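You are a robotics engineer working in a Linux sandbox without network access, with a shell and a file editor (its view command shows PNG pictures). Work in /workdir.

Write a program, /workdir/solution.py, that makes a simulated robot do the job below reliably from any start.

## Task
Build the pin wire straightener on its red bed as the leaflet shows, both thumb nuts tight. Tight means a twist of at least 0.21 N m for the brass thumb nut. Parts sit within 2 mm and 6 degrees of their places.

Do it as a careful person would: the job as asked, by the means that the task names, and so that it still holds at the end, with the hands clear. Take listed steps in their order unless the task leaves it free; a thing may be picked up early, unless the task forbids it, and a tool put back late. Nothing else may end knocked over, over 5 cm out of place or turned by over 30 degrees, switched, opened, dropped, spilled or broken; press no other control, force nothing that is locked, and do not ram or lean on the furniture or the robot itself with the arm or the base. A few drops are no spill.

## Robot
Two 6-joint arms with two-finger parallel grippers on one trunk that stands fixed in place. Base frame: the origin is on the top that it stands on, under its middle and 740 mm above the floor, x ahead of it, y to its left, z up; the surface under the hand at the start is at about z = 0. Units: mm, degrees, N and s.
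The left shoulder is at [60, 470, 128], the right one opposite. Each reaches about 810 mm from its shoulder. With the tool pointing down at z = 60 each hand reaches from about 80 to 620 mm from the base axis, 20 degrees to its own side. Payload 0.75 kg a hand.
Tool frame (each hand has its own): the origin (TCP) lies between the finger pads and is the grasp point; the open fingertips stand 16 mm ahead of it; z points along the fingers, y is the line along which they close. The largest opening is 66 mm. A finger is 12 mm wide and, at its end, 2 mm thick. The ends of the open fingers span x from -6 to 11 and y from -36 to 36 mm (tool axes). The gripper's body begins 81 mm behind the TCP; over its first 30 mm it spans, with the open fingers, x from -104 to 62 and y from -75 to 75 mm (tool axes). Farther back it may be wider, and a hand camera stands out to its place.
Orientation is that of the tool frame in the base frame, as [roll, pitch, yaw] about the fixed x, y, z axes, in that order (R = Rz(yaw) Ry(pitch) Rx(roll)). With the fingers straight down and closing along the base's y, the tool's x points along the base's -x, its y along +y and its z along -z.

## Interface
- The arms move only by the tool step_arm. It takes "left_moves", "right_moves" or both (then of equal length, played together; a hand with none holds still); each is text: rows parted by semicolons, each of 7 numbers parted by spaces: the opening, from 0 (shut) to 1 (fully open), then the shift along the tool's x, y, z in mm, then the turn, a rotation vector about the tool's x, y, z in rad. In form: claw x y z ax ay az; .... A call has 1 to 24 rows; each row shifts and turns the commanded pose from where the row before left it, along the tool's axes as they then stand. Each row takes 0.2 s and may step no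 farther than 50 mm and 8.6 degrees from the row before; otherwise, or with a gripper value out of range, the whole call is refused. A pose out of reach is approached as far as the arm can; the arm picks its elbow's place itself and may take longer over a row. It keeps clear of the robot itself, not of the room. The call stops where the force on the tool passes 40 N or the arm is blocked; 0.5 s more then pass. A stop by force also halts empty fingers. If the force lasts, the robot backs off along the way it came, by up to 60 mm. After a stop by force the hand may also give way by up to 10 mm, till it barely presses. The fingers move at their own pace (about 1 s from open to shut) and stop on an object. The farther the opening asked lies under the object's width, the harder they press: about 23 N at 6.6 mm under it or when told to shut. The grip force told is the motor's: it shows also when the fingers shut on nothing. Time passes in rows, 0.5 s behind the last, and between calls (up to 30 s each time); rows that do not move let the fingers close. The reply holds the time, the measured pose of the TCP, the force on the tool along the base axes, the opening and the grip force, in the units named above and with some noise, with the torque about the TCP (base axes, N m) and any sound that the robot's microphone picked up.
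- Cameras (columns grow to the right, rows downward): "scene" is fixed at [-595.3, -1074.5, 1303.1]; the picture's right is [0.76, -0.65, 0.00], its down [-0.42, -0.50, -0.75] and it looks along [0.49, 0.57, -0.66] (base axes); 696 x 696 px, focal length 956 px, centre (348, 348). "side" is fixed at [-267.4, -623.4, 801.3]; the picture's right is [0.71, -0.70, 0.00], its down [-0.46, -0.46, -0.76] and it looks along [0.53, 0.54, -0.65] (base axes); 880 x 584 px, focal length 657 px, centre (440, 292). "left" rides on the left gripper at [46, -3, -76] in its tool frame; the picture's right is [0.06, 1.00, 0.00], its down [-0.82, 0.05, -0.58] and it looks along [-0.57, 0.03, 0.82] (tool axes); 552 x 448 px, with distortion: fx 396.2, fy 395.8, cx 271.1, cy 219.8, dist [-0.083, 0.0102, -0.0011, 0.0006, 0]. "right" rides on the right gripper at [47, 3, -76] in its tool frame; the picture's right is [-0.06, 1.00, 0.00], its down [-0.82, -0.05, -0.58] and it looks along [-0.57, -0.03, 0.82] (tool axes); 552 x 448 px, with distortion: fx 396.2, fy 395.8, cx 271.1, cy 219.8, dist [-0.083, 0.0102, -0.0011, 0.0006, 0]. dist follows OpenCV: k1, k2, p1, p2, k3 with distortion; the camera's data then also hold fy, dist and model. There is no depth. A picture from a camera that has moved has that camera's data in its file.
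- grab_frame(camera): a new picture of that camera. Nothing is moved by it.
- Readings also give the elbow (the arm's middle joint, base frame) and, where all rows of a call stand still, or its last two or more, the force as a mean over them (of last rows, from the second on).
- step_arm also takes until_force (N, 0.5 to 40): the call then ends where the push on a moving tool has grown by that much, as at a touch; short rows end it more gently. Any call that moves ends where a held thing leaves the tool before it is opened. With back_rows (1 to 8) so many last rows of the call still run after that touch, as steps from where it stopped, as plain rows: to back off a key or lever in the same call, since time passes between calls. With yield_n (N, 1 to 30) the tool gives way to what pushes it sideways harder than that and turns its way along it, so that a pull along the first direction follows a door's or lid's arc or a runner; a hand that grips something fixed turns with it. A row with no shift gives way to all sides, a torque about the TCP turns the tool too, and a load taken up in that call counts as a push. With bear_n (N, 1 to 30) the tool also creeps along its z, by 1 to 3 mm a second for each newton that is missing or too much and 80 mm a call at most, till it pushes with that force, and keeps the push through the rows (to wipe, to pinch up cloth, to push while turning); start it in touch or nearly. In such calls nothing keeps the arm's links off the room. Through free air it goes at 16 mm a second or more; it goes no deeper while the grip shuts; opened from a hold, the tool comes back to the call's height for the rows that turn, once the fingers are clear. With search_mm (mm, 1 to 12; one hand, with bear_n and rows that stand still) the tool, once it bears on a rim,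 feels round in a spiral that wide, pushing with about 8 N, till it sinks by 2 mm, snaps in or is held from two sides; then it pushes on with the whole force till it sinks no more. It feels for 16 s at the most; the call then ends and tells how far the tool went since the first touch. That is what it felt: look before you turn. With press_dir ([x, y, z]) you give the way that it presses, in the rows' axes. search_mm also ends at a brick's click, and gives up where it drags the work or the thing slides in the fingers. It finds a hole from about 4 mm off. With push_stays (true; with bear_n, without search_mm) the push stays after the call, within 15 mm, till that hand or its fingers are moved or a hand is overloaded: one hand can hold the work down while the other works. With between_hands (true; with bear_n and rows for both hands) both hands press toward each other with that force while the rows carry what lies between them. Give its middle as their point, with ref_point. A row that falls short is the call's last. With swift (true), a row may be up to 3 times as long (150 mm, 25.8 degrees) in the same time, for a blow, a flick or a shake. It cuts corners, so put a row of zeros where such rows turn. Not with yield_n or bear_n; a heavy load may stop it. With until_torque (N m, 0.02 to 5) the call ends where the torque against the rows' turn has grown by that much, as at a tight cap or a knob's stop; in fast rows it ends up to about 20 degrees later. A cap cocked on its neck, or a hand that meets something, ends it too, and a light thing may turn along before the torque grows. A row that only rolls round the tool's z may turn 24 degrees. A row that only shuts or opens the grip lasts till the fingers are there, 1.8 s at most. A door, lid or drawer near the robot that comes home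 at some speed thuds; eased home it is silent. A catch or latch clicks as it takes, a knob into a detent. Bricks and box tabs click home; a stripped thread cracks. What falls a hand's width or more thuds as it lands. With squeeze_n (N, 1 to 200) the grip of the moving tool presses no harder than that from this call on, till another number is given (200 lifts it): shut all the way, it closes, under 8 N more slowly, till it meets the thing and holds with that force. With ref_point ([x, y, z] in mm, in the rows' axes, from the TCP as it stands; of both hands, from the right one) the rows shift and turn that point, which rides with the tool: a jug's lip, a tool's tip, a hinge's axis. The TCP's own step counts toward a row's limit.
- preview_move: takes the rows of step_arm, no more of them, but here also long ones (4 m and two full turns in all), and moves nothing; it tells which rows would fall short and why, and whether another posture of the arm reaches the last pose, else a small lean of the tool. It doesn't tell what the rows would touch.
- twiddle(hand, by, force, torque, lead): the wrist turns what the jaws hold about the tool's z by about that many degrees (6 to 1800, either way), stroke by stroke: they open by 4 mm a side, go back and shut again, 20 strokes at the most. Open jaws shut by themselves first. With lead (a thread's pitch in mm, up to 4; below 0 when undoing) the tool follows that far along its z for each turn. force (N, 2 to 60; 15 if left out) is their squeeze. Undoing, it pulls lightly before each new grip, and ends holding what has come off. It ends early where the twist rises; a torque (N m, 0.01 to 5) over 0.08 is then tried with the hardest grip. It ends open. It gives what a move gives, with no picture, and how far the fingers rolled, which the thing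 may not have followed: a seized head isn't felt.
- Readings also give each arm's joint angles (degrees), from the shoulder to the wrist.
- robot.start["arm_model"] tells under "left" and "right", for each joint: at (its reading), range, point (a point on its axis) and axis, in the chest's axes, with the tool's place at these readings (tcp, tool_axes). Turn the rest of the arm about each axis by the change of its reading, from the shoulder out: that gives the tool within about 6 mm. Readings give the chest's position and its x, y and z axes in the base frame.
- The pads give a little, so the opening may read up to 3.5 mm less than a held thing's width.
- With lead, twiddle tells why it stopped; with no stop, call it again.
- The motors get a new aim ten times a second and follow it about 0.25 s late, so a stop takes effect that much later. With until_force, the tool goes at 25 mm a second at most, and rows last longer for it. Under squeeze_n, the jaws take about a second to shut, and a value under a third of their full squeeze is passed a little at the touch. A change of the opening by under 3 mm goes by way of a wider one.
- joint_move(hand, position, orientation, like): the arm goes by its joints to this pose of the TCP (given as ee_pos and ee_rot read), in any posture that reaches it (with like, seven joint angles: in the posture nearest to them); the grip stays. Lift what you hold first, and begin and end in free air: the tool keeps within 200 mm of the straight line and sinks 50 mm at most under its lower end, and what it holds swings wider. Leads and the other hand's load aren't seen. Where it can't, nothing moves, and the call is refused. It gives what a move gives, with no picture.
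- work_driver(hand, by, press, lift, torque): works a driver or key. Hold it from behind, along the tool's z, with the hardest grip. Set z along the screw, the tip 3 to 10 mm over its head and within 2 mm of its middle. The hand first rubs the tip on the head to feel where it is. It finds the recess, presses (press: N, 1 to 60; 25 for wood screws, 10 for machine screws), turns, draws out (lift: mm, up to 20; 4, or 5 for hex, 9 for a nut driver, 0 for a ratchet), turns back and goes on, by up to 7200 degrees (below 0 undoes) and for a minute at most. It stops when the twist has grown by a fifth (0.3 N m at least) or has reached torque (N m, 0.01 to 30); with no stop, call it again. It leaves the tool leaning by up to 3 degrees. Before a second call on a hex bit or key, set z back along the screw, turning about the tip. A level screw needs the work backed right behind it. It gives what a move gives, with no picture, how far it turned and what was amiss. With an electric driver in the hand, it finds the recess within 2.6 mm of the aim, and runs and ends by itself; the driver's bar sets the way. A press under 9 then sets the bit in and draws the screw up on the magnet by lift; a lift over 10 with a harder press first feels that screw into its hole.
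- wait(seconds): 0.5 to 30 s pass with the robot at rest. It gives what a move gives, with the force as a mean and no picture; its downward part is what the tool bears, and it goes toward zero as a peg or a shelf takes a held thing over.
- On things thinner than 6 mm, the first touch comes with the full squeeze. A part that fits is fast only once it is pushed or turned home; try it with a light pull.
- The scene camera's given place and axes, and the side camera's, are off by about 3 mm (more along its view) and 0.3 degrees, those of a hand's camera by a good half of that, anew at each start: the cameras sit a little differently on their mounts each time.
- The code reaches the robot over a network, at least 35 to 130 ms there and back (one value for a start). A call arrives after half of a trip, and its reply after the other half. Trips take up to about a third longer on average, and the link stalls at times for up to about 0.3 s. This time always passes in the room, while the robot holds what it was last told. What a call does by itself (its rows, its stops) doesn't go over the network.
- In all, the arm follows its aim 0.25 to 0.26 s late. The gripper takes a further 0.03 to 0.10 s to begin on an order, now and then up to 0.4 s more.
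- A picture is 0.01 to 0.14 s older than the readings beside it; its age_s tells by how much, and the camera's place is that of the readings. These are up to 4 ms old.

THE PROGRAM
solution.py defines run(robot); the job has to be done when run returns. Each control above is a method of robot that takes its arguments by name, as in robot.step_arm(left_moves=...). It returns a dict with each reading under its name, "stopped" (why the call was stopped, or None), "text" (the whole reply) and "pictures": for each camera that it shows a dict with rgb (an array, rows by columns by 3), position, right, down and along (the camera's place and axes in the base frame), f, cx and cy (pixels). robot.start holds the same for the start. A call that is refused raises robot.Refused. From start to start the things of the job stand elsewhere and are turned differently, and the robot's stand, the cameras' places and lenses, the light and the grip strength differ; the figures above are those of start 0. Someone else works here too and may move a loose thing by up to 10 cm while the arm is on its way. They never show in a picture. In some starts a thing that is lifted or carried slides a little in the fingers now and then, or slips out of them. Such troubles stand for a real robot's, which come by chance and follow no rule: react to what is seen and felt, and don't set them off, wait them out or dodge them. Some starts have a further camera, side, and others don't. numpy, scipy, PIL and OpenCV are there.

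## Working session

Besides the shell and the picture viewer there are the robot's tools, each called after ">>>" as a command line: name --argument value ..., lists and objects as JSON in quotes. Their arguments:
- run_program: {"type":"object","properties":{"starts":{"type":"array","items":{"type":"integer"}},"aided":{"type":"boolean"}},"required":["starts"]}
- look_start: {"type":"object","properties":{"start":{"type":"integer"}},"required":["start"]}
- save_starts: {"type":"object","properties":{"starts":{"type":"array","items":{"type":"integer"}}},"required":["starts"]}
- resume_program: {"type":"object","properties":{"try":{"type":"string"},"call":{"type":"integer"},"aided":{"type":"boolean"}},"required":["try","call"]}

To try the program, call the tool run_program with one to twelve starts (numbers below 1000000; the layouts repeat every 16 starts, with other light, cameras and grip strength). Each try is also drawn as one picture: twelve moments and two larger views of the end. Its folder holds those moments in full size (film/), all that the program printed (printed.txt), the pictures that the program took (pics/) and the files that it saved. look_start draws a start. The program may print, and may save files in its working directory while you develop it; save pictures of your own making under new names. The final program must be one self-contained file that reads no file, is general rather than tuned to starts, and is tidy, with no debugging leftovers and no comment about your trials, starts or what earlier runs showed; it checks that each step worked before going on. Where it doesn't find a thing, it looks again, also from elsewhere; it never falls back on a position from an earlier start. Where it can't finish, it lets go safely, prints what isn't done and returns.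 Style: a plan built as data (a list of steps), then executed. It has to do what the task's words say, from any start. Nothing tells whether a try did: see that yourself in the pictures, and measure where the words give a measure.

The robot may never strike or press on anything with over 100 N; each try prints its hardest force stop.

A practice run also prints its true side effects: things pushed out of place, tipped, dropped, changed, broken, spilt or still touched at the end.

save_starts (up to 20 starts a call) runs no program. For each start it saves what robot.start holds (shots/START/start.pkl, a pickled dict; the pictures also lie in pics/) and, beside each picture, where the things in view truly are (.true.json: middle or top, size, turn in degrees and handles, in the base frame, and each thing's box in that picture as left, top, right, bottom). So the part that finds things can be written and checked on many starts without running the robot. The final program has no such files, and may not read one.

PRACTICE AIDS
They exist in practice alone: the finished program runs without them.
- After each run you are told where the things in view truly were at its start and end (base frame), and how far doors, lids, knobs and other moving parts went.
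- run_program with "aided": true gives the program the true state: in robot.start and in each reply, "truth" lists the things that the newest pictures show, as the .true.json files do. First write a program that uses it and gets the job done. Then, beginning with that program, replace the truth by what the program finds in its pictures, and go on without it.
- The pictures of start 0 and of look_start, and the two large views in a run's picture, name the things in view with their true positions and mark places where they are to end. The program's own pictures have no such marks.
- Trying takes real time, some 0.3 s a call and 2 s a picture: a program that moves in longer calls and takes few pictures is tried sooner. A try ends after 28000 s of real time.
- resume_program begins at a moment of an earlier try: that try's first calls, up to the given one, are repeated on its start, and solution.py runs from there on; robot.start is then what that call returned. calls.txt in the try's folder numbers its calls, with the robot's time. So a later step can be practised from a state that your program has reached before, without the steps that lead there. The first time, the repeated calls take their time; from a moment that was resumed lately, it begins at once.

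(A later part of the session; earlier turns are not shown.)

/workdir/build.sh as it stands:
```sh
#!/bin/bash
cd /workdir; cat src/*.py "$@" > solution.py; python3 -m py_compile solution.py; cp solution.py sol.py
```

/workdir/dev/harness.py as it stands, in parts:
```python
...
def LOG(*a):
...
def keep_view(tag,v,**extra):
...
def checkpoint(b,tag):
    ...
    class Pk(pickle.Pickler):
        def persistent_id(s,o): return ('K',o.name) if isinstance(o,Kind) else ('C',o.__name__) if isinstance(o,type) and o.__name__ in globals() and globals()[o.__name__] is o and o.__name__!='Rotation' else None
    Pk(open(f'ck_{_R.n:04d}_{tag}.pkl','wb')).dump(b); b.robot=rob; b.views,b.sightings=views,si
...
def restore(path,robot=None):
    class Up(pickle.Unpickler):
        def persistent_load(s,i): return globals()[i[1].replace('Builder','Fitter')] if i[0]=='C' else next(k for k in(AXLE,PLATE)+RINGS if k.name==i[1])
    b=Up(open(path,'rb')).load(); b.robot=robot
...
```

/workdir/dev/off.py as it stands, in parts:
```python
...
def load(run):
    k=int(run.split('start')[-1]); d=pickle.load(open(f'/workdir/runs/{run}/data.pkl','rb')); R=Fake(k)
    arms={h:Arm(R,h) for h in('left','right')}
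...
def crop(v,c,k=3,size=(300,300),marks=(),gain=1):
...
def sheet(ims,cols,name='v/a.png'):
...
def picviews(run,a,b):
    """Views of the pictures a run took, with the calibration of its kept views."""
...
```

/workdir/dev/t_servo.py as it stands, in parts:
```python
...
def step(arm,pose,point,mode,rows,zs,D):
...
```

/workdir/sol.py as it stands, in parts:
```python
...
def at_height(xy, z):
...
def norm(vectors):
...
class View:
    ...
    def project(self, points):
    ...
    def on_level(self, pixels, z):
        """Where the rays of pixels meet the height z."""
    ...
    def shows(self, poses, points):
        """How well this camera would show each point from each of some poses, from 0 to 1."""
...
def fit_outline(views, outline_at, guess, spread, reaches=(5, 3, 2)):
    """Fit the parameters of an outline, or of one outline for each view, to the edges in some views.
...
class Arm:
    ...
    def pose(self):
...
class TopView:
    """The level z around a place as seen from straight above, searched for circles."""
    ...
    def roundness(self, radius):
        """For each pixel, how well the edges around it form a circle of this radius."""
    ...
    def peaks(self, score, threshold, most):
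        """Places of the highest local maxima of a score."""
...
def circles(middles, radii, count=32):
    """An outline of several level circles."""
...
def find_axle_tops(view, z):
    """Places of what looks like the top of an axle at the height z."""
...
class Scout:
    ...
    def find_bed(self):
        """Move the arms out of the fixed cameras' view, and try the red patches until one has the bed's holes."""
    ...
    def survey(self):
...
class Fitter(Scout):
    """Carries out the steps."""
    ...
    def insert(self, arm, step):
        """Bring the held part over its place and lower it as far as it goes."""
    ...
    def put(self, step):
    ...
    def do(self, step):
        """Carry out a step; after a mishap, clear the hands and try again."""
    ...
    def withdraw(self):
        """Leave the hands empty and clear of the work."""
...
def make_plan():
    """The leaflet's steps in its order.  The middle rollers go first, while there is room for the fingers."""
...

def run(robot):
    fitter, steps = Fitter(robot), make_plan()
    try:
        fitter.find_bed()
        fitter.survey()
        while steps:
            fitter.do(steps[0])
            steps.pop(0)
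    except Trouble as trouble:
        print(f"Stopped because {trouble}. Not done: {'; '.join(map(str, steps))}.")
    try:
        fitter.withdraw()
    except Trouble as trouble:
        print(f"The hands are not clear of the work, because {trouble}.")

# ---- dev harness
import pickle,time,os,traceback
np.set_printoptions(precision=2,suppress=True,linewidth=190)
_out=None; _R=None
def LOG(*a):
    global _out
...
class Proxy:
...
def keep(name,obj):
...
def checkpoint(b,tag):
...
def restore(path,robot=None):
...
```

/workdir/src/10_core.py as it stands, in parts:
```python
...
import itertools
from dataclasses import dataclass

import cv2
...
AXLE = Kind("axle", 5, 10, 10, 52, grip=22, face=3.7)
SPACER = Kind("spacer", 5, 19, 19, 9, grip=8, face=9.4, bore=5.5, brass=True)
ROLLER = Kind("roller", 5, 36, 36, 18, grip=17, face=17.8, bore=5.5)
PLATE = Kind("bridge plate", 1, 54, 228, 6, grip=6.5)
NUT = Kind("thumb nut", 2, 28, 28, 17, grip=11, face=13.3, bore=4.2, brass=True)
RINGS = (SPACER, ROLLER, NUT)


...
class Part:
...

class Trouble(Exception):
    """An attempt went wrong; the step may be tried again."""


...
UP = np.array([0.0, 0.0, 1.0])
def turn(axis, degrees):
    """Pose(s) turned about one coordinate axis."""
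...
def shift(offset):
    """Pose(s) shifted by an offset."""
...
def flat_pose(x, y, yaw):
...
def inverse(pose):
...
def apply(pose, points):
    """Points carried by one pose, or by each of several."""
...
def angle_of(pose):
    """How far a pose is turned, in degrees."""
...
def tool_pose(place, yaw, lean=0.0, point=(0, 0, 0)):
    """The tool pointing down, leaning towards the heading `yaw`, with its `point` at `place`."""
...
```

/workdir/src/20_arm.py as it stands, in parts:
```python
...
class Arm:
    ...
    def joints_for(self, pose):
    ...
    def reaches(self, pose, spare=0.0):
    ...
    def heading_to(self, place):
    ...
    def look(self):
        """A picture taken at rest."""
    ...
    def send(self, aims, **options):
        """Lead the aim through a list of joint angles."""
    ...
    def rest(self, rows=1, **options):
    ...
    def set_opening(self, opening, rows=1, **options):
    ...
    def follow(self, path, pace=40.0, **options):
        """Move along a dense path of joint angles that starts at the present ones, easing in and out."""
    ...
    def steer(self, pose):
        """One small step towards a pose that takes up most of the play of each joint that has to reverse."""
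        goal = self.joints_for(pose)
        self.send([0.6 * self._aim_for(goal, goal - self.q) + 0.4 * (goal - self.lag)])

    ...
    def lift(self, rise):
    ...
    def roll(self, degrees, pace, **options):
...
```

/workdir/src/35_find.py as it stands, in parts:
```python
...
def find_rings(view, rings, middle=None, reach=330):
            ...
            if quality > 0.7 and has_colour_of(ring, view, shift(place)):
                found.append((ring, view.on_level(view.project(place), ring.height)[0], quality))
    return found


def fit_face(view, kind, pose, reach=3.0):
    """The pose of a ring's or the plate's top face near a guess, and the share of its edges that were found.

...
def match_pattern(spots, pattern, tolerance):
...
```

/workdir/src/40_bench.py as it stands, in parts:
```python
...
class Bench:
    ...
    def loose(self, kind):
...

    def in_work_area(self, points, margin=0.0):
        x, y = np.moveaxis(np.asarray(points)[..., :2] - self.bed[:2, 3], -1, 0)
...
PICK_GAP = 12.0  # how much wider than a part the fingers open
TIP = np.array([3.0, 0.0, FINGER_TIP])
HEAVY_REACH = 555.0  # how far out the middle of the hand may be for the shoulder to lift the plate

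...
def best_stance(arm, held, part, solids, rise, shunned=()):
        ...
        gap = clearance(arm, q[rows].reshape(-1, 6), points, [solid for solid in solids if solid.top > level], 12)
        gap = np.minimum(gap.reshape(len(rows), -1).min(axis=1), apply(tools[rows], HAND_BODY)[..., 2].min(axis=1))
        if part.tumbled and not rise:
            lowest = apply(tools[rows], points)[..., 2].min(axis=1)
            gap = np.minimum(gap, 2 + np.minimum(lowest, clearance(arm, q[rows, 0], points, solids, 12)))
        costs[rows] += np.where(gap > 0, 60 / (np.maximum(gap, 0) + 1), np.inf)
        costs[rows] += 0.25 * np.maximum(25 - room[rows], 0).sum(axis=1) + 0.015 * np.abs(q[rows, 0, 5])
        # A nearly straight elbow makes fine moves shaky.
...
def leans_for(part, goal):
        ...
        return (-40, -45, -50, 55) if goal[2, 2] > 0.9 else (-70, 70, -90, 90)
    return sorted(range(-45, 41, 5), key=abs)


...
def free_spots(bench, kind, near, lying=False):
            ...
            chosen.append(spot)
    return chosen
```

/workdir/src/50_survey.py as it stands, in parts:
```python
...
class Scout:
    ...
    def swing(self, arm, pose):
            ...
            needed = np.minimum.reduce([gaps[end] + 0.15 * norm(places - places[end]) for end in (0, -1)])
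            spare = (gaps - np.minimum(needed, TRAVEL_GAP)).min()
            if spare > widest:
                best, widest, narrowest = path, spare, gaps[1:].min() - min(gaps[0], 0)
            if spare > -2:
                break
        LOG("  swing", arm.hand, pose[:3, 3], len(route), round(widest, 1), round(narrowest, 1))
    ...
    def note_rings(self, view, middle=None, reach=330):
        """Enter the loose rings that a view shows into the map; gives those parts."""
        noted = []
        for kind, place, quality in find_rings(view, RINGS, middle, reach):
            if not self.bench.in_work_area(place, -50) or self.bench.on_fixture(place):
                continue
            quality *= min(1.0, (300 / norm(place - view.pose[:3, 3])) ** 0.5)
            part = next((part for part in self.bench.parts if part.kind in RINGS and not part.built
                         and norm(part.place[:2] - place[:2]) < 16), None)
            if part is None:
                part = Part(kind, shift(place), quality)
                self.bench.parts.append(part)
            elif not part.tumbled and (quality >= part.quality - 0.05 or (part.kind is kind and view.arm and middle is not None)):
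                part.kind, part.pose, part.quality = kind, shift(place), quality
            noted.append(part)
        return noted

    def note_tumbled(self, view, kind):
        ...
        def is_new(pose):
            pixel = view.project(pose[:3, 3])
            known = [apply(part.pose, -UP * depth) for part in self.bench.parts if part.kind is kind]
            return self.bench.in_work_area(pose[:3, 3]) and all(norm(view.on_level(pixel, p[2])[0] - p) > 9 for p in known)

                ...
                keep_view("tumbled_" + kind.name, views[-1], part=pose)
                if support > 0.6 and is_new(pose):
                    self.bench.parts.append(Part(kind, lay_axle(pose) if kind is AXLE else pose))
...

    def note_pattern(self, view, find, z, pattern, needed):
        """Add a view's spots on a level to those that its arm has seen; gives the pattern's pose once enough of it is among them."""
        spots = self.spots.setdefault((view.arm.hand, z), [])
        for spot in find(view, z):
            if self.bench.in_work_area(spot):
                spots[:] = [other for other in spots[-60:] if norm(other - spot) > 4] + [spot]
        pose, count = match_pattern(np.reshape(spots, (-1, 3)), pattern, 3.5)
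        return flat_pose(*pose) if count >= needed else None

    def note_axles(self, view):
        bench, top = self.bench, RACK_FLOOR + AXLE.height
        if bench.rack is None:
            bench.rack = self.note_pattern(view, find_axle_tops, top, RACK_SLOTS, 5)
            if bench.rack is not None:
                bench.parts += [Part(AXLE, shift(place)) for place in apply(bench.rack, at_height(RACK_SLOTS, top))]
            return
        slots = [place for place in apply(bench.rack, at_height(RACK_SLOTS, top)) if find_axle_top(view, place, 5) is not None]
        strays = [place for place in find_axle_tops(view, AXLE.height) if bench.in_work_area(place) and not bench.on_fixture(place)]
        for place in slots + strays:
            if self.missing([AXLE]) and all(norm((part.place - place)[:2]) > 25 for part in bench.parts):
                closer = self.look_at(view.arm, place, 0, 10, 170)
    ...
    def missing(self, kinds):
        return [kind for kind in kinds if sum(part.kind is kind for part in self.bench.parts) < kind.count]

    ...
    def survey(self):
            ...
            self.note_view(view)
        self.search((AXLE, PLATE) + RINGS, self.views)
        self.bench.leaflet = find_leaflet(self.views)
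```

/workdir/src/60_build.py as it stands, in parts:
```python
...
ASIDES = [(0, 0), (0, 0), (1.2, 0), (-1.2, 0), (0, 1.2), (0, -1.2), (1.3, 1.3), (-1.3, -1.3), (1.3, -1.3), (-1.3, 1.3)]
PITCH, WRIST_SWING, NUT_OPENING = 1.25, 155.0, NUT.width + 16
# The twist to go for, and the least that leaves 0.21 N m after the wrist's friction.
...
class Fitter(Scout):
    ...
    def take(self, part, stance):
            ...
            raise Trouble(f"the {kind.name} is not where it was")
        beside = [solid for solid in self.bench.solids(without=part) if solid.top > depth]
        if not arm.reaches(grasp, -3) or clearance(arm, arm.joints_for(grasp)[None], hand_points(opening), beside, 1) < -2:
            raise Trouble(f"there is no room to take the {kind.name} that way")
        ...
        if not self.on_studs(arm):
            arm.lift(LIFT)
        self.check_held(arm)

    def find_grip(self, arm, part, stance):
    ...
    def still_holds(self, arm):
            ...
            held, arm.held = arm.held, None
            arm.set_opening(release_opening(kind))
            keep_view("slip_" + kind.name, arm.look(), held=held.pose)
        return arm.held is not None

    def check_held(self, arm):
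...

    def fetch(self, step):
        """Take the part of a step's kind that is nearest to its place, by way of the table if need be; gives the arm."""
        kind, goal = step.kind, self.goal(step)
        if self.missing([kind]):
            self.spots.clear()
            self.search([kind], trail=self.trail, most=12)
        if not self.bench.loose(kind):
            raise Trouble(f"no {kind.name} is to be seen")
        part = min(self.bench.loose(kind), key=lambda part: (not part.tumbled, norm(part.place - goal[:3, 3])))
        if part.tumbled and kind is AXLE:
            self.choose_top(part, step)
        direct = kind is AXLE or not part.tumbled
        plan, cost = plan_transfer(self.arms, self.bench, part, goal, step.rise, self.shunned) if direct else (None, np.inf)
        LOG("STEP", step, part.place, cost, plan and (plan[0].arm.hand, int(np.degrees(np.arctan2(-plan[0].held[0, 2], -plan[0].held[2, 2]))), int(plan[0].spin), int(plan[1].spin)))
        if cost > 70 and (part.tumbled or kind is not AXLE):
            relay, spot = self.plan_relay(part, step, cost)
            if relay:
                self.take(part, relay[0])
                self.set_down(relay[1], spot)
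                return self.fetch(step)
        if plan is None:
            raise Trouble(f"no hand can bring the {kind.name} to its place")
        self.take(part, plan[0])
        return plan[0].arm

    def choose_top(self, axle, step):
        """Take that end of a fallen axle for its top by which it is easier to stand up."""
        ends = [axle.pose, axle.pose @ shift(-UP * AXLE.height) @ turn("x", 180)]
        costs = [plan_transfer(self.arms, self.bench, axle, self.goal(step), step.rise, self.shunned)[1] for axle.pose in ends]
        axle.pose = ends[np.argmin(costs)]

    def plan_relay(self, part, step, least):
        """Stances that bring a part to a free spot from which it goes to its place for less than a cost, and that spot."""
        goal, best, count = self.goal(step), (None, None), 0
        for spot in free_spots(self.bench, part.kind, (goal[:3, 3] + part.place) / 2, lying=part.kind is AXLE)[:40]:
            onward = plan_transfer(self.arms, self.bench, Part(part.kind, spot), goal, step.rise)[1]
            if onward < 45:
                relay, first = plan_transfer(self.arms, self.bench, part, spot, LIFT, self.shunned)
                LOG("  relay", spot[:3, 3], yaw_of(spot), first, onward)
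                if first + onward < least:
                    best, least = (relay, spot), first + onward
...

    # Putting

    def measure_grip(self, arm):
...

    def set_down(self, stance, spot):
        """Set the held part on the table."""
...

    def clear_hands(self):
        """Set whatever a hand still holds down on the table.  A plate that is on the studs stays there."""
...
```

```bash
cd /tmp/w && cat > r.py <<'E'
import sys; sys.path.insert(0,'/workdir/dev')
from off import *
import sol
b=None
V=picviews('018_start93',0,260)
import glob
T=np.array([(380+0,490+y,60) for y in(-84,-42,0,42,84)],float); ims=[]
for v in V:
    s=v.shows(v.pose[None],T)[0]
    if s.max()>0:
        sp=np.reshape(find_axle_tops(v,60),(-1,3)); near=[p for p in sp if norm(p-T).min()<20]
        print(v.n,v.arm.hand,s.round(1),len(sp),[tuple(p[:2].round().astype(int).tolist()) for p in near])
        if s.sum()>3: ims.append(crop(v,v.project(T[2]),1.2,(400,300),[(np.array(near).reshape(-1,3),(0,255,0))]))
sheet(ims[:8],4)
E
python3 r.py
```

```text
0 left [1. 1. 1. 1. 1.] 9 [(373, 451), (372, 492), (373, 409), (372, 535), (372, 576)]
99 left [0. 0. 0. 0. 1.] 1 [(372, 576)]
112 left [0. 1. 0. 0. 0.] 0 []
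134 left [0. 0. 1. 1. 1.] 3 [(371, 577), (371, 534), (372, 492)]
155 left [0. 0. 0. 1. 1.] 2 [(372, 575), (373, 534)]
175 left [0. 0. 1. 1. 0.] 2 [(372, 493), (372, 534)]
178 left [0. 1. 1. 1. 0.] 1 [(372, 492)]
188 left [0. 0. 0. 1. 1.] 2 [(372, 534), (371, 575)]
220 left [0. 0. 1. 1. 0.] 1 [(371, 493)]
224 left [1. 0. 0. 0. 0.] 2 []
228 left [0. 0. 0. 0. 1.] 1 [(369, 576)]
247 left [1. 1. 0. 0. 1.] 2 [(373, 409), (372, 450)]
```

View /workdir/v/a.png

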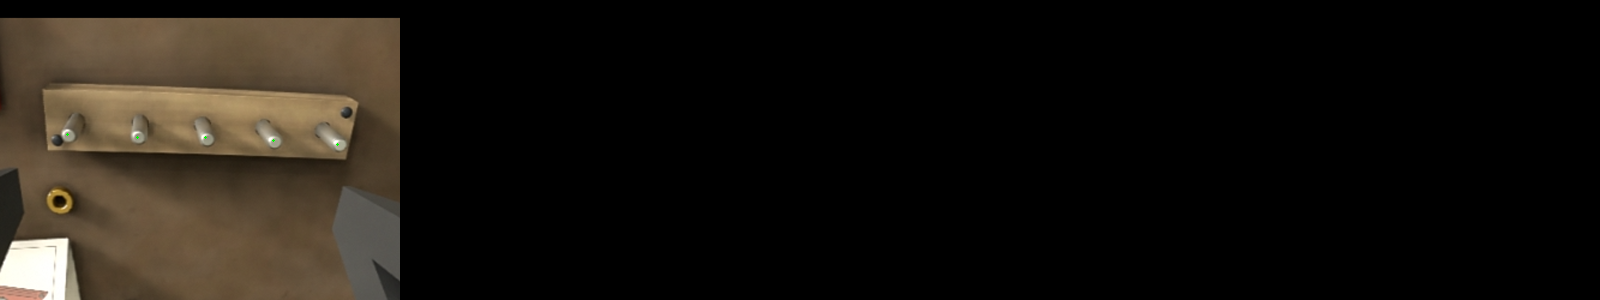

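```bash
cd /tmp/w && cat > n.py <<'E'
import sys; sys.path.insert(0,'/workdir/dev')
from off import *
ims=[]
for run,a,b,P in (('83',1310,1500,(240,16,17)),('88',1150,1260,(308,122,17))):
    P=np.array(P,float); V=[v for v in picviews('018_start'+run,a,b) if v.shows(v.pose[None],P[None])[0,0]>0]
    V=sorted(V,key=lambda v:norm(P-v.pose[:3,3]))[:6]
    for v in V:
        top=TopView(v,17,P,30,0.6); pk=top.peaks(top.roundness(4.2)+top.roundness(7.5),0.3,1)
        if not len(pk): continue
        val,s=fit_outline([v],lambda x:circles(at_height([x[:2]]*2,17),x[2:],56),[*pk[0][:2],7.5,4.2],np.array([2,2,1,1.]),(3,2,2))
        d=norm(P-v.pose[:3,3]); print(run,v.n,round(d),val,round(s,2))
        ims.append(crop(v,v.project(pk[0]),d/60,(250,250),[(circles(at_height([val[:2]]*2,17),val[2:],16)[0],(0,255,0))],gain=1.3))
sheet(ims,6)
E
python3 n.py
```

```text
83 1342 183 [239.64  15.69   8.34   4.37] 0.99
83 1329 183 [239.06  15.85   8.47   4.32] 0.95
83 1326 186 [239.69  15.62   8.44   4.38] 0.98
83 1345 186 [239.38  15.97   8.46   4.33] 0.98
83 1320 210 [239.37  15.51   8.43   4.29] 0.96
83 1395 286 [209.32  42.41   7.53   4.55] 0.34
88 1207 87 [306.49 121.72   8.23   4.37] 0.96
88 1195 143 [308.33 121.57   8.4    4.37] 0.99
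88 1182 181 [307.76 122.18   8.28   4.5 ] 0.98
88 1173 185 [307.97 122.12   8.25   4.5 ] 0.96
88 1176 187 [308.4  122.34   8.02   4.66] 0.87
88 1185 187 [308.48 122.36   8.04   4.48] 0.8
```

View /workdir/v/a.png

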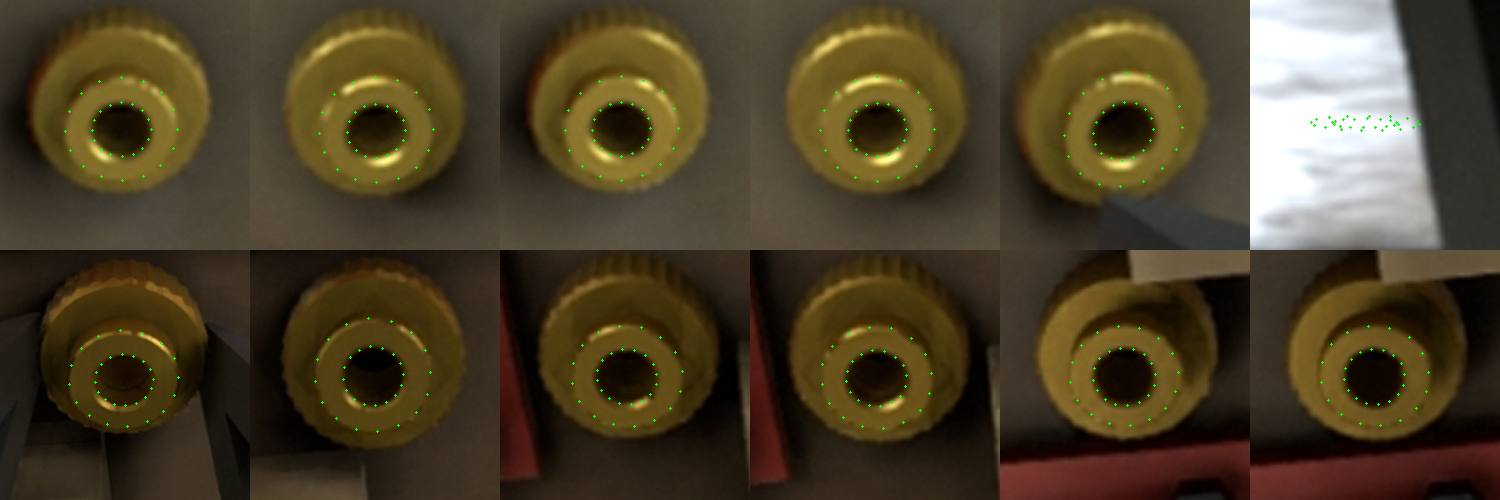

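```bash
cd /workdir && cat > /tmp/w/e1.py <<'E'
import sys; sys.path.insert(0,'/workdir/dev'); from sub import sub
sub('src/10_core.py',
 ("from dataclasses import dataclass\n","from dataclasses import dataclass, replace\n"),
 ("RINGS = (SPACER, ROLLER, NUT)\n","UPTURNED_NUT = replace(NUT, grip=16, face=8.3)  # lying on its head, with its collar up\nRINGS = (SPACER, ROLLER, NUT, UPTURNED_NUT)\n"),
 ("""

class Trouble(Exception):""","""
    def swap_ends(self):
        self.pose = self.pose @ shift(-UP * self.kind.height) @ turn("x", 180)


class Trouble(Exception):"""))
sub('src/20_arm.py',
 ("""        goal = self.joints_for(pose)
        self.send([0.6""","""        step = inverse(self.pose) @ pose
        goal = self.q + (self.joints_for(pose) - self.q) / max(1, norm(step[:3, 3]) / 25, angle_of(step) / 4.5)
        self.send([0.6"""))
sub('src/35_find.py',
 ("""                found.append((ring, view.on_level(view.project(place), ring.height)[0], quality))
    return found
""","""                found.append((ring, view.on_level(view.project(place), ring.height)[0], quality))
    # From straight above, an upturned nut shows an upright one's edges too.
    collars = [place for ring, place, _ in found if ring is UPTURNED_NUT]
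    return [(ring, place, quality) for ring, place, quality in found
            if ring is not NUT or all(norm(place - collar) > 8 for collar in collars)]
"""))
sub('src/40_bench.py',
 ("""    def in_work_area(""","""    def built(self, kind):
        return [part for part in self.parts if part.kind is kind and part.built]

    def in_work_area("""),
 ("""        gap = np.minimum(gap.reshape(len(rows), -1).min(axis=1), apply(tools[rows], HAND_BODY)[..., 2].min(axis=1))
""","""        body = apply(tools[rows], HAND_BODY)[..., 2].min(axis=1)
        gap = np.minimum(gap.reshape(len(rows), -1).min(axis=1), np.where(body > 0, body, -np.inf))
"""),
 ("""        costs[rows] += np.where(gap > 0, 60 / (np.maximum(gap, 0) + 1), np.inf)
""","""        costs[rows] += np.where(gap > -SLACK, 60 / (np.maximum(gap, 0) + 1) - 20 * np.minimum(gap, 0), np.inf)
"""),
 ("TIP = np.array(","SLACK = 2.5  # how much larger than life the map's solids and the hand's outline may be\nTIP = np.array("),
 ("""    return sorted(range(-45, 41, 5), key=abs)
""","""    return sorted(range(-45, 41, 5), key=abs)
"""),
)
open('src/40_bench.py','a').write('''
def plan_turn(arms, bench, part, shunned):
    """The stance in which to take an upturned nut, and a place and a heading with room to swing the hand over it."""
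    solids, points = bench.solids(without=part), hand_points(release_opening(NUT))
    held = held_pose(part, SWING[0])
    stances = sorted((best_stance(arm, held, part, solids, 0, shunned) for arm in arms), key=lambda stance: stance.cost)
    for stance, spot in itertools.product(stances, free_spots(bench, NUT, part.place)[:30]):
        place, arm = at_height(spot[:3, 3], NUT.width / 2), stance.arm
        for yaw in arm.heading_to(place) + np.array([0, 30, -30, 60, -60, 90, -90]):
            poses = np.vstack([tool_pose(place + UP * rise, yaw, SWING, TIP) for rise in (0, LIFT)])
            if (stance.cost < 90 and arm.reaches(poses, 8).all()
                    and clearance(arm, arm.joints_for(poses), points, solids, 15).min() >= 15):
                return stance, place, yaw
    return None

''')
sub('src/40_bench.py',("HEAVY_REACH = 555.0","SWING = np.linspace(-40, 50, 10)  # leans that make a quarter turn with the hand clear of the table\nHEAVY_REACH = 555.0"),
 ("    return chosen\n\n\ndef plan_turn","    return chosen\n\n\ndef plan_turn") if 0 else ("    return chosen\n","    return chosen\n"))
sub('src/50_survey.py',
 ("""            spare = (gaps - np.minimum(needed, TRAVEL_GAP)).min()
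""","""            spare = (gaps - np.minimum(needed, TRAVEL_GAP)).min()
            if arm.held:
                # A load is carried no higher than it has to be.
                spare -= 0.15 * max(places[:, 2].max() - max(places[0, 2], places[-1, 2], 130), 0)
"""),
 ("""        noted = []
        for kind, place, quality in find_rings(view, RINGS, middle, reach):
""","""        # An upturned nut looks much like a spacer, and no nut is handled before the spacers are built.
        small = UPTURNED_NUT if len(self.bench.built(SPACER)) == SPACER.count else SPACER
        for kind, place, quality in find_rings(view, (ROLLER, NUT, small), middle, reach):
"""),
 ("""Enter the loose rings that a view shows into the map; gives those parts.""","""Enter the loose rings that a view shows into the map."""),
 ("""                part = Part(kind, shift(place), quality)
                self.bench.parts.append(part)
""","""                self.bench.parts.append(Part(kind, shift(place), quality))
"""),
 ("""            elif not part.tumbled and (quality >= part.quality - 0.05 or (part.kind is kind and view.arm and middle is not None)):
                part.kind, part.pose, part.quality = kind, shift(place), quality
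            noted.append(part)
        return noted
""","""            elif not part.tumbled and (quality >= part.quality - 0.05 or kind is UPTURNED_NUT
                                       or (part.kind is kind and view.arm and middle is not None)):
                part.kind, part.pose, part.quality = kind, shift(place), quality
"""),
 ("for part in self.bench.parts if part.kind is kind]\n","for part in self.bench.parts if part.kind.name == kind.name]\n"),
 ("if support > 0.6 and is_new(pose):","if len(views) > 1 and support > 0.6 and is_new(pose):"),
 (("    def note_pattern(","    def note_axles("),'''    def note_pattern(self, view, find, z, pattern, needed):
        """Add a view's spots on a level to those that its arm has seen; gives the pattern's pose once enough of it is among them.

        Where the new spots make up a good part of the pattern, the arm has a look at all of it.
        """
        spots = self.spots.setdefault((view.arm.hand, z), [])
        _, before = match_pattern(np.reshape(spots, (-1, 3)), pattern, 3.5)
        for spot in find(view, z):
            if self.bench.in_work_area(spot):
                spots[:] = [other for other in spots[-60:] if norm(other - spot) > 4] + [spot]
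        pose, count = match_pattern(np.reshape(spots, (-1, 3)), pattern, 3.5)
        if count >= needed:
            return flat_pose(*pose)
        if count > max(before, needed - 3):
            LOG("  partial", z, pose, count)
            whole = self.look_at(view.arm, at_height(pose, z), 0, 0, 290)
            return whole and self.note_pattern(whole, find, z, pattern, needed)
        return None

'''),
 ("if sum(part.kind is kind for part in self.bench.parts) < kind.count]","if sum(part.kind.name == kind.name for part in self.bench.parts) < kind.count]"),
 ("self.search((AXLE, PLATE) + RINGS, self.views)","self.search((AXLE, SPACER, ROLLER, PLATE, NUT), self.views)"),
)
sub('src/60_build.py',
 ("""        beside = [solid""","""        if part.kind is not kind:
            raise Trouble(f"what was taken for a {kind.name} lies otherwise or is something else")
        beside = [solid"""),
 ("hand_points(opening), beside, 1) < -2:","hand_points(opening), beside, 1) < -SLACK - 1.5:"),
 (("    def fetch(","    # Putting\n"),'''    def fetch(self, step):
        """Take a part of a step's kind, the nearest to its place if it can be, by way of the table if need be; gives the arm."""
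        kind, goal = step.kind, self.goal(step)[:3, 3]
        if self.missing([kind]):
            self.spots.clear()
            self.search([NUT, UPTURNED_NUT] if kind is NUT else [kind], trail=self.trail, most=12)
        for part in self.bench.loose(UPTURNED_NUT) if kind is NUT else []:
            self.turn_over(part)
        parts = sorted(self.bench.loose(kind), key=lambda part: (not part.tumbled, norm(part.place - goal)))
        for part in parts:
            cost, stances, spot = self.plan_fetch(part, step)
            if part.tumbled and kind is AXLE:
                part.swap_ends()
                other = self.plan_fetch(part, step)
                if other[0] < cost:
                    cost, stances, spot = other
                else:
                    part.swap_ends()
            LOG("STEP", step, part.place, cost, stances and (stances[0].arm.hand, int(np.degrees(np.arctan2(-stances[0].held[0, 2], -stances[0].held[2, 2]))), int(stances[0].spin), int(stances[1].spin)), None if spot is None else spot[:3, 3])
            if stances:
                self.take(part, stances[0])
                if spot is None:
                    return stances[0].arm
                self.set_down(stances[1], spot)
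                return self.fetch(step)
        self.bench.parts = [part for part in self.bench.parts if part not in parts]
        raise Trouble(f"no hand can bring a {kind.name} to its place" if parts else f"no {kind.name} is to be seen")

    def plan_fetch(self, part, step):
        """The cheapest way to start a part on its way: the cost, the stances, and the spot where it is first set down, if any."""
        goal, kind = self.goal(step), part.kind
        best, tried = (np.inf, None, None), 0
        if kind is AXLE or not part.tumbled:
            stances, cost = plan_transfer(self.arms, self.bench, part, goal, step.rise, self.shunned)
            best = cost, stances, None
        if best[0] < 70 or (kind is AXLE and not part.tumbled):
            return best
        for spot in free_spots(self.bench, kind, (goal[:3, 3] + part.place) / 2, lying=kind is AXLE)[:40]:
            onward = plan_transfer(self.arms, self.bench, Part(kind, spot), goal, step.rise)[1]
            if onward < 45:
                stances, cost = plan_transfer(self.arms, self.bench, part, spot, LIFT, self.shunned)
                if cost + onward < best[0]:
                    best = cost + onward, stances, spot
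                tried += 1
                if tried >= (12 if best[2] is None else 4):
                    break
        return best

    def turn_over(self, part):
        """Set an upturned nut on its rim, take it anew from the side of its head, and set it on its collar."""
        plan = plan_turn(self.arms, self.bench, part, self.shunned)
        LOG("TURN", part.place, plan and (plan[0].arm.hand, plan[0].cost, plan[1:]))
        if plan is None:
            stances, spot = next(((stances, spot) for spot in free_spots(self.bench, NUT, part.place)[:12]
                                  if (stances := plan_transfer(self.arms, self.bench, part, spot, LIFT, self.shunned)[0])), (None, None))
            if stances:
                self.take(part, stances[0])
                self.set_down(stances[1], spot)
            raise Trouble("there is no room to turn the thumb nut over")
        stance, place, yaw = plan
        arm, pad = stance.arm, TIP - UP * 3
        self.take(part, stance)
        head = apply(arm.held.pose, -UP * (NUT.height - HEAD_HEIGHT / 2))
        self.lay(arm, tool_pose(place, yaw, SWING[-1], head) @ arm.held.pose)
        nut, place = Part(NUT, arm.pose @ arm.held.pose), at_height(apply(arm.pose, head), place[2])
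        nut.swap_ends()
        self.let_go(arm, 0)
        # The open fingers stay on both sides of the rim, so that it can't roll away.
        arm.follow(arm.joints_for(tool_pose(place + UP * 3, yaw, SWING[::-1], pad)), 10)
        self.centre(arm, lambda z: tool_pose(at_height(place, z), yaw, SWING[0], pad), pad, place[2], 1.5, 6, arm.push + TOUCH)
        arm.set_opening(0)
        arm.rest(2)
        arm.held = Part(NUT, inverse(arm.pose) @ nut.pose)
        keep_view("rim", arm.look(), held=arm.held.pose)
        arm.lift(LIFT)
        self.check_held(arm)
        self.clear_hands()

'''),
 (("    def set_down(","    def clear_hands("),'''    def lay(self, arm, pose):
        """Lower the held part until it rests on the table at a pose."""
        part, level = arm.held, pose[2, 3]

        def tool_at(height):
            return shift(UP * (height - level)) @ pose @ inverse(part.pose)

        self.travel(arm, tool_at(level + LIFT))
        self.check_held(arm)
        limit = arm.push + TOUCH
        self.sink(arm, tool_at, part.place, level + 6, 8, limit)
        self.sink(arm, tool_at, part.place, level - 8, 2.5, limit)
        self.check_held(arm)

    def set_down(self, stance, spot):
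        self.lay(stance.arm, spot @ turn("z", stance.spin))
        self.bench.parts.append(Part(stance.arm.held.kind, spot))
        self.let_go(stance.arm, LIFT)

'''),
 ("""        arm.set_opening(release_opening(kind))
        arm.lift(rise)
""","""        arm.set_opening(release_opening(kind))
        if rise:
            arm.lift(rise)
"""),
 ("""                arm.lift(LIFT)
                return
            arm.roll(""","""                self.bench.built(NUT)[-1].pose = self.goal(step)
                arm.lift(LIFT)
                return
            arm.roll("""),
 ("PITCH, WRIST_SWING, NUT_OPENING = 1.25, 155.0, NUT.width + 16","PITCH, HEAD_HEIGHT = 1.25, 10.0\nWRIST_SWING, NUT_OPENING = 155.0, NUT.width + 16"),
)
sub('dev/harness.py',("return ('K',o.name) if isinstance(o,Kind) else ('C'","return ('K','up' if o is UPTURNED_NUT else o.name) if isinstance(o,Kind) else ('C'"),
 ("else next(k for k in(AXLE,PLATE)+RINGS if k.name==i[1])","else UPTURNED_NUT if i[1]=='up' else next(k for k in(AXLE,PLATE)+RINGS if k.name==i[1])"))
E
python3 /tmp/w/e1.py && ./build.sh dev/harness.py dev/t_all.py && tail -30 src/40_bench.py
```

```text
    places = places[bench.in_work_area(places, 100)]
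    places = places[np.argsort(norm(places - near))]
    yaws = [0, 90, 180, 270] if lying else [0, -30, 30] if kind is PLATE else [0]
    spots = (shift(places)[:, None] @ turn("z", yaws) @ turn("y", -90 * lying)).reshape(-1, 4, 4)
    spine = np.linspace([0, -0.5, 0], [0, 0.5, 0], 7) * (kind.length - kind.width) + UP * (4 - kind.height)
    spine = np.vstack([spine, np.zeros(3)])
    solids = bench.solids() + [pillar(np.eye(4), x, y, 90, 145) for x, y, _ in bench.shoulders]
    room = np.min([solid.distance(apply(spots, spine)) for solid in solids], axis=(0, 2)) - kind.width / 2
    chosen = []
    for spot in spots[room > 30]:
        if all(norm((spot - other)[:3, 3]) > 50 or angle_of(inverse(other) @ spot) > 1 for other in chosen):
            chosen.append(spot)
    return chosen



def plan_turn(arms, bench, part, shunned):
    """The stance in which to take an upturned nut, and a place and a heading with room to swing the hand over it."""
    solids, points = bench.solids(without=part), hand_points(release_opening(NUT))
    held = held_pose(part, SWING[0])
    stances = sorted((best_stance(arm, held, part, solids, 0, shunned) for arm in arms), key=lambda stance: stance.cost)
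    for stance, spot in itertools.product(stances, free_spots(bench, NUT, part.place)[:30]):
        place, arm = at_height(spot[:3, 3], NUT.width / 2), stance.arm
        for yaw in arm.heading_to(place) + np.array([0, 30, -30, 60, -60, 90, -90]):
            poses = np.vstack([tool_pose(place + UP * rise, yaw, SWING, TIP) for rise in (0, LIFT)])
            if (stance.cost < 90 and arm.reaches(poses, 8).all()
                    and clearance(arm, arm.joints_for(poses), points, solids, 15).min() >= 15):
                return stance, place, yaw
    return None
```

```bash
cd /workdir && cat > /tmp/w/e2.py <<'E'
import sys; sys.path.insert(0,'/workdir/dev'); from sub import sub
sub('src/40_bench.py',("    return chosen\n\n\n\ndef","    return chosen\n\n\ndef"),
 ("""                return stance, place, yaw
    return None
""","""                return stance, place, yaw
    raise Trouble("there is no room to turn the thumb nut over")
"""))
sub('src/60_build.py',(("        plan = plan_turn(","        arm, pad = stance.arm"),'''        stance, place, yaw = plan_turn(self.arms, self.bench, part, self.shunned)
        LOG("TURN", part.place, stance.arm.hand, stance.cost, place, yaw)
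'''))
E
python3 /tmp/w/e2.py
python3 - <<'E'
s=open('/workdir/src/60_build.py').read()
f=s[s.index('    def turn_over('):s.index('    # Putting\n')]
f=f.replace('def turn_over','def upturn').replace('(NUT.height - HEAD_HEIGHT / 2)','5').replace('Part(NUT, arm.pose @','Part(UPTURNED_NUT, arm.pose @').replace('Part(NUT, inverse','Part(UPTURNED_NUT, inverse')
f='\n'.join(l[4:] for l in f.split('\n'))
open('/workdir/dev/t_nut.py','w').write(f+'''
def run(robot):
    global _R
    _R=robot=Proxy(robot); b=Fitter(robot)
    try:
        b.find_bed(); b.survey(); checkpoint(b,'survey')
        for step in [s for s in make_plan() if s.kind is NUT and s.verb=='put']:
            part=b.bench.loose(NUT)[0]
            for p in b.bench.loose(SPACER): p.built=True
            try: upturn(b,part)
            except Trouble as e: LOG('DEVTROUBLE',e); b.clear_hands()
            ups=b.bench.loose(UPTURNED_NUT); b.bench.parts=[p for p in b.bench.parts if p not in ups]
            checkpoint(b,'up'); b.trail=[p.place for p in ups] or b.trail; b.shunned=[]
            try: b.put(step)
            except Trouble as e: LOG('TROUBLE',e); b.do(step)
        b.withdraw(); LOG('END')
    except Trouble as e: print('trouble',e)
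    except Exception: print('crash'); LOG(traceback.format_exc())
    finally: keep('trace',_T)
''')
E
./build.sh dev/harness.py dev/t_nut.py; cd /tmp/w; cat > p.py <<'E'
import sys; sys.path.insert(0,'/workdir/dev')
from off import *
import sol
sol.LOG=lambda *a:None
for ck,i in (('018_start81/ck_0119_trouble.pkl',0),('018_start87/ck_0178_trouble.pkl',1),('018_start91/ck_0467_trouble.pkl',7)):
    b=restore('/workdir/runs/'+ck); step=make_plan()[i]; part=min(b.bench.loose(step.kind),key=lambda p:(not p.tumbled,norm(p.place-b.goal(step)[:3,3]))); t=time.time(); b.shunned=[]
    for _ in range(2 if step.kind is AXLE else 1):
        c,st,spot=b.plan_fetch(part,step); print(ck,part.place,c,st and (st[0].arm.hand,st[0].cost,int(np.degrees(np.arctan2(-st[0].held[0,2],-st[0].held[2,2])))),None if spot is None else spot[:3,3],round(time.time()-t,1)); part.swap_ends()
import glob
for f in sorted(glob.glob('/workdir/runs/016_*/ck_*step15.pkl')):
    b=restore(f)
    for p in b.bench.loose(NUT):
        p.kind=UPTURNED_NUT; t=time.time()
        try: st,pl,yaw=plan_turn(b.arms,b.bench,p,[]); print(f.split('/')[-2],p.place,st.arm.hand,round(st.cost),pl,round(yaw),round(time.time()-t,1))
        except Trouble as e: print(f,p.place,e)
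E
python3 p.py
```

```text
018_start81/ck_0119_trouble.pkl [374.54 -31.54   5.  ] inf None None 24.3
018_start81/ck_0119_trouble.pkl [345.69  11.73   5.  ] 100.01680185912164 ('left', np.float64(81.43994840961138), 54) None 59.1
018_start87/ck_0178_trouble.pkl [340.75 149.84  25.  ] 142.048562460062 ('left', np.float64(80.28018876868178), 90) [380.  20.   5.] 8.4
018_start87/ck_0178_trouble.pkl [321.49 198.15  25.  ] 138.21854401965945 ('left', np.float64(82.14696617205598), 70) [200.  60.   5.] 15.4
018_start91/ck_0467_trouble.pkl [291.47 107.89   9.  ] 87.33864725139043 ('left', np.float64(74.12570571933968), -30) None 95.5
016_start66 [283.74 388.4   17.  ] left 8 [240. 340.  14.] -96 0.7
016_start66 [ 90.26 -95.46  17.  ] right 9 [ 140. -140.   14.] 166 1.0
016_start68 [175.85 -45.43  17.  ] right 9 [ 200. -100.   14.] 129 1.0
016_start68 [ 125.93 -315.65   17.  ] right 8 [ 180. -280.   14.] 118 0.5
/workdir/runs/016_start69/ck_0881_step15.pkl [407.04 178.27  17.  ] there is no room to turn the thumb nut over
016_start69 [527.36 -74.61  17.  ] right 18 [ 480. -120.   14.] -50 0.3
/workdir/runs/016_start69/ck_0881_step15.pkl [422.64 183.55  17.  ] there is no room to turn the thumb nut over
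016_start69 [544.58 -70.01  17.  ] right 80 [ 480. -120.   14.] -50 0.4
016_start71 [217.74 166.87  17.  ] left 9 [160. 160.  14.] -162 0.7
016_start71 [ 176.77 -244.06   17.  ] right 8 [ 160. -300.   14.] 150 0.5
016_start74 [231.84  32.51  17.  ] left 9 [220. 160.  14.] -123 1.6
016_start74 [420.44  71.32  17.  ] left 9 [460. 180.  14.] -96 0.7
016_start75 [387.34 -54.7   17.  ] right 9 [ 180. -180.   14.] 128 1.2
016_start75 [ 266.6  -196.55   17.  ] right 11 [ 220. -240.   14.] 145 0.6
016_start76 [272.63  87.17  17.  ] left 9 [220. 120.  14.] -125 0.8
016_start76 [146.48 269.14  17.  ] left 8 [180. 220.  14.] -4 0.6
016_start77 [414.81 286.77  17.  ] left 18 [240. 380.  14.] 63 1.4
016_start77 [217.29 219.08  17.  ] left 8 [160. 200.  14.] -130 0.6
016_start78 [215.11 -23.24  17.  ] left 9 [220. 100.  14.] -127 1.1
016_start78 [442.31  30.72  17.  ] left 41 [300. 160.  14.] 8 0.7
016_start79 [192.95 263.84  17.  ] left 8 [140. 240.  14.] -11 0.5
016_start79 [233.83 -94.63  17.  ] right 9 [ 240. -160.   14.] 120 0.9
```

```bash
cd /workdir && python3 - <<'E'
import sys; sys.path.insert(0,'/workdir/dev'); from sub import sub
sub('src/50_survey.py',("""            part = next((part for part in self.bench.parts if part.kind in RINGS and not part.built
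                         and norm(part.place[:2] - place[:2]) < 16), None)
""","""            overlapping = [part for part in self.bench.parts if part.kind in RINGS and not part.built
                           and norm(part.place[:2] - place[:2]) < 0.42 * (part.kind.width + kind.width)]
            part = min(overlapping, key=lambda part: norm(part.place - place), default=None)
"""))
E
./build.sh dev/harness.py dev/t_nut.py
```

```text
(no output)
```

>>> run_program --starts '[96,98,101,109]' --aided true

```text
start 96: the program ran to its end; ended at 447 s after 319 calls; force stops 0; side effects: none; picture: runs/019_start96/film.png
truly, at the start (base frame, mm): roller axle middle [330.0, 374.0, 34.0], turned -90.0 degrees; brass spacer middle [195.0, 315.0, 5.0], turned -106.0 degrees; grooved roller middle [185.0, -158.0, 9.0], turned -65.0 degrees; roller axle middle [330.0, 332.0, 34.0], turned -90.0 degrees; brass spacer middle [183.0, 76.0, 5.0], turned -138.0 degrees; grooved roller middle [421.0, -298.0, 9.0], turned 11.0 degrees; roller axle middle [330.0, 290.0, 34.0], turned -90.0 degrees; brass spacer middle [80.0, 233.0, 5.0], turned -74.0 degrees; grooved roller middle [98.0, -321.0, 9.0], turned 170.0 degrees; roller axle middle [330.0, 248.0, 34.0], turned -90.0 degrees; brass spacer middle [271.0, 338.0, 5.0], turned 104.0 degrees; grooved roller middle [218.0, -348.0, 9.0], turned -75.0 degrees; roller axle middle [330.0, 206.0, 34.0], turned -90.0 degrees; brass spacer middle [345.0, 60.0, 5.0], turned -140.0 degrees; grooved roller middle [110.0, -16.0, 9.0], turned 1.0 degrees; black bridge plate middle [350.0, -280.0, 21.0], turned -90.0 degrees
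truly, at the end (base frame, mm): roller axle middle [330.0, 374.0, 34.0], turned -90.0 degrees; brass spacer middle [195.0, 315.0, 5.0], turned -106.0 degrees; grooved roller middle [185.0, -158.0, 9.0], turned -65.0 degrees; roller axle middle [330.0, 332.0, 34.0], turned -90.0 degrees; brass spacer middle [183.0, 76.0, 5.0], turned -138.0 degrees; grooved roller middle [421.0, -298.0, 9.0], turned 11.0 degrees; roller axle middle [330.0, 290.0, 34.0], turned -90.0 degrees; brass spacer middle [80.0, 233.0, 5.0], turned -74.0 degrees; grooved roller middle [98.0, -321.0, 9.0], turned 170.0 degrees; roller axle middle [330.0, 248.0, 34.0], turned -90.0 degrees; brass spacer middle [271.0, 338.0, 5.0], turned 104.0 degrees; grooved roller middle [218.0, -348.0, 9.0], turned -75.0 degrees; roller axle middle [330.0, 206.0, 34.0], turned -90.0 degrees; brass spacer middle [345.0, 60.0, 5.0], turned -140.0 degrees; grooved roller middle [110.0, -16.0, 9.0], turned 1.0 degrees; black bridge plate middle [350.0, -280.0, 21.0], turned -90.0 degrees

start 98: the program ran to its end; ended at 234 s after 153 calls; force stops 0; side effects: none; picture: runs/019_start98/film.png
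truly, at the start (base frame, mm): roller axle middle [380.0, 424.0, 34.0], turned -90.0 degrees; brass spacer middle [256.0, 493.0, 5.0], turned -143.0 degrees; grooved roller middle [262.0, 201.0, 9.0], turned -12.0 degrees; roller axle middle [380.0, 382.0, 34.0], turned -90.0 degrees; brass spacer middle [458.0, 102.0, 5.0], turned 75.0 degrees; grooved roller middle [279.0, -152.0, 9.0], turned 108.0 degrees; roller axle middle [380.0, 340.0, 34.0], turned -90.0 degrees; brass spacer middle [251.0, -41.0, 5.0], turned -76.0 degrees; grooved roller middle [241.0, -311.0, 9.0], turned 168.0 degrees; roller axle middle [380.0, 298.0, 34.0], turned -90.0 degrees; brass spacer middle [459.0, 47.0, 5.0], turned -143.0 degrees; grooved roller middle [181.0, -13.0, 9.0], turned 26.0 degrees; roller axle middle [380.0, 256.0, 34.0], turned -90.0 degrees; brass spacer middle [108.0, 204.0, 5.0], turned -74.0 degrees; grooved roller middle [305.0, -219.0, 9.0], turned -86.0 degrees; black bridge plate middle [400.0, -230.0, 21.0], turned -90.0 degrees
truly, at the end (base frame, mm): roller axle middle [380.0, 424.0, 34.0], turned -90.0 degrees; brass spacer middle [256.0, 493.0, 5.0], turned -143.0 degrees; grooved roller middle [262.0, 201.0, 9.0], turned -12.0 degrees; roller axle middle [380.0, 382.0, 34.0], turned -90.0 degrees; brass spacer middle [458.0, 102.0, 5.0], turned 75.0 degrees; grooved roller middle [279.0, -152.0, 9.0], turned 108.0 degrees; roller axle middle [380.0, 340.0, 34.0], turned -90.0 degrees; brass spacer middle [251.0, -41.0, 5.0], turned -76.0 degrees; grooved roller middle [241.0, -311.0, 9.0], turned 168.0 degrees; roller axle middle [380.0, 298.0, 34.0], turned -90.0 degrees; brass spacer middle [459.0, 47.0, 5.0], turned -143.0 degrees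; grooved roller middle [181.0, -13.0, 9.0], turned 26.0 degrees; roller axle middle [380.0, 256.0, 34.0], turned -90.0 degrees; brass spacer middle [108.0, 204.0, 5.0], turned -74.0 degrees; grooved roller middle [305.0, -219.0, 9.0], turned -86.0 degrees; black bridge plate middle [400.0, -230.0, 21.0], turned -90.0 degrees
crash

start 101: the program ran to its end; ended at 630 s after 456 calls; force stops 0; side effects: none; picture: runs/019_start101/film.png
truly, at the start (base frame, mm): roller axle middle [380.0, 474.0, 34.0], turned -90.0 degrees; brass spacer middle [416.0, 345.0, 5.0], turned -18.0 degrees; grooved roller middle [174.0, 153.0, 9.0], turned -57.0 degrees; roller axle middle [380.0, 432.0, 34.0], turned -90.0 degrees; brass spacer middle [398.0, 258.0, 5.0], turned 130.0 degrees; grooved roller middle [179.0, -105.0, 9.0], turned -38.0 degrees; roller axle middle [380.0, 390.0, 34.0], turned -90.0 degrees; brass spacer middle [58.0, 187.0, 5.0], turned 1.0 degrees; grooved roller middle [171.0, -292.0, 9.0], turned 103.0 degrees; roller axle middle [380.0, 348.0, 34.0], turned -90.0 degrees; brass spacer middle [236.0, 323.0, 5.0], turned -61.0 degrees; grooved roller middle [186.0, -186.0, 9.0], turned 91.0 degrees; roller axle middle [380.0, 306.0, 34.0], turned -90.0 degrees; brass spacer middle [453.0, 82.0, 5.0], turned 49.0 degrees; grooved roller middle [295.0, -162.0, 9.0], turned -48.0 degrees; black bridge plate middle [400.0, -180.0, 21.0], turned -90.0 degrees
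truly, at the end (base frame, mm): roller axle middle [380.0, 474.0, 34.0], turned -90.0 degrees; brass spacer middle [416.0, 345.0, 5.0], turned -18.0 degrees; grooved roller middle [174.0, 153.0, 9.0], turned -57.0 degrees; roller axle middle [380.0, 432.0, 34.0], turned -90.0 degrees; brass spacer middle [398.0, 258.0, 5.0], turned 130.0 degrees; grooved roller middle [179.0, -105.0, 9.0], turned -38.0 degrees; roller axle middle [380.0, 390.0, 34.0], turned -90.0 degrees; brass spacer middle [58.0, 187.0, 5.0], turned 1.0 degrees; grooved roller middle [171.0, -292.0, 9.0], turned 103.0 degrees; roller axle middle [380.0, 348.0, 34.0], turned -90.0 degrees; brass spacer middle [236.0, 323.0, 5.0], turned -61.0 degrees; grooved roller middle [186.0, -186.0, 9.0], turned 91.0 degrees; roller axle middle [380.0, 306.0, 34.0], turned -90.0 degrees; brass spacer middle [453.0, 82.0, 5.0], turned 49.0 degrees; grooved roller middle [295.0, -162.0, 9.0], turned -48.0 degrees; black bridge plate middle [400.0, -180.0, 21.0], turned -90.0 degrees

start 109: the program ran to its end; ended at 436 s after 297 calls; force stops 0; side effects: none; picture: runs/019_start109/film.png
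truly, at the start (base frame, mm): roller axle middle [380.0, 574.0, 34.0], turned -90.0 degrees; brass spacer middle [553.0, 441.0, 5.0], turned -59.0 degrees; grooved roller middle [208.0, -190.0, 9.0], turned 19.0 degrees; roller axle middle [380.0, 532.0, 34.0], turned -90.0 degrees; brass spacer middle [280.0, 434.0, 5.0], turned 30.0 degrees; grooved roller middle [326.0, -39.0, 9.0], turned 105.0 degrees; roller axle middle [380.0, 490.0, 34.0], turned -90.0 degrees; brass spacer middle [267.0, 312.0, 5.0], turned -112.0 degrees; grooved roller middle [297.0, -134.0, 9.0], turned -37.0 degrees; roller axle middle [380.0, 448.0, 34.0], turned -90.0 degrees; brass spacer middle [252.0, 494.0, 5.0], turned -41.0 degrees; grooved roller middle [250.0, 109.0, 9.0], turned -22.0 degrees; roller axle middle [380.0, 406.0, 34.0], turned -90.0 degrees; brass spacer middle [445.0, 387.0, 5.0], turned 32.0 degrees; grooved roller middle [45.0, 158.0, 9.0], turned 158.0 degrees; black bridge plate middle [400.0, -80.0, 21.0], turned -90.0 degrees
truly, at the end (base frame, mm): roller axle middle [380.0, 574.0, 34.0], turned -90.0 degrees; brass spacer middle [553.0, 441.0, 5.0], turned -59.0 degrees; grooved roller middle [208.0, -190.0, 9.0], turned 19.0 degrees; roller axle middle [380.0, 532.0, 34.0], turned -90.0 degrees; brass spacer middle [280.0, 434.0, 5.0], turned 30.0 degrees; grooved roller middle [326.0, -39.0, 9.0], turned 105.0 degrees; roller axle middle [380.0, 490.0, 34.0], turned -90.0 degrees; brass spacer middle [267.0, 312.0, 5.0], turned -112.0 degrees; grooved roller middle [297.0, -134.0, 9.0], turned -37.0 degrees; roller axle middle [380.0, 448.0, 34.0], turned -90.0 degrees; brass spacer middle [252.0, 494.0, 5.0], turned -41.0 degrees; grooved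 roller middle [250.0, 109.0, 9.0], turned -22.0 degrees; roller axle middle [380.0, 406.0, 34.0], turned -90.0 degrees; brass spacer middle [445.0, 387.0, 5.0], turned 32.0 degrees; grooved roller middle [45.0, 158.0, 9.0], turned 158.0 degrees; black bridge plate middle [400.0, -80.0, 21.0], turned -90.0 degrees
```

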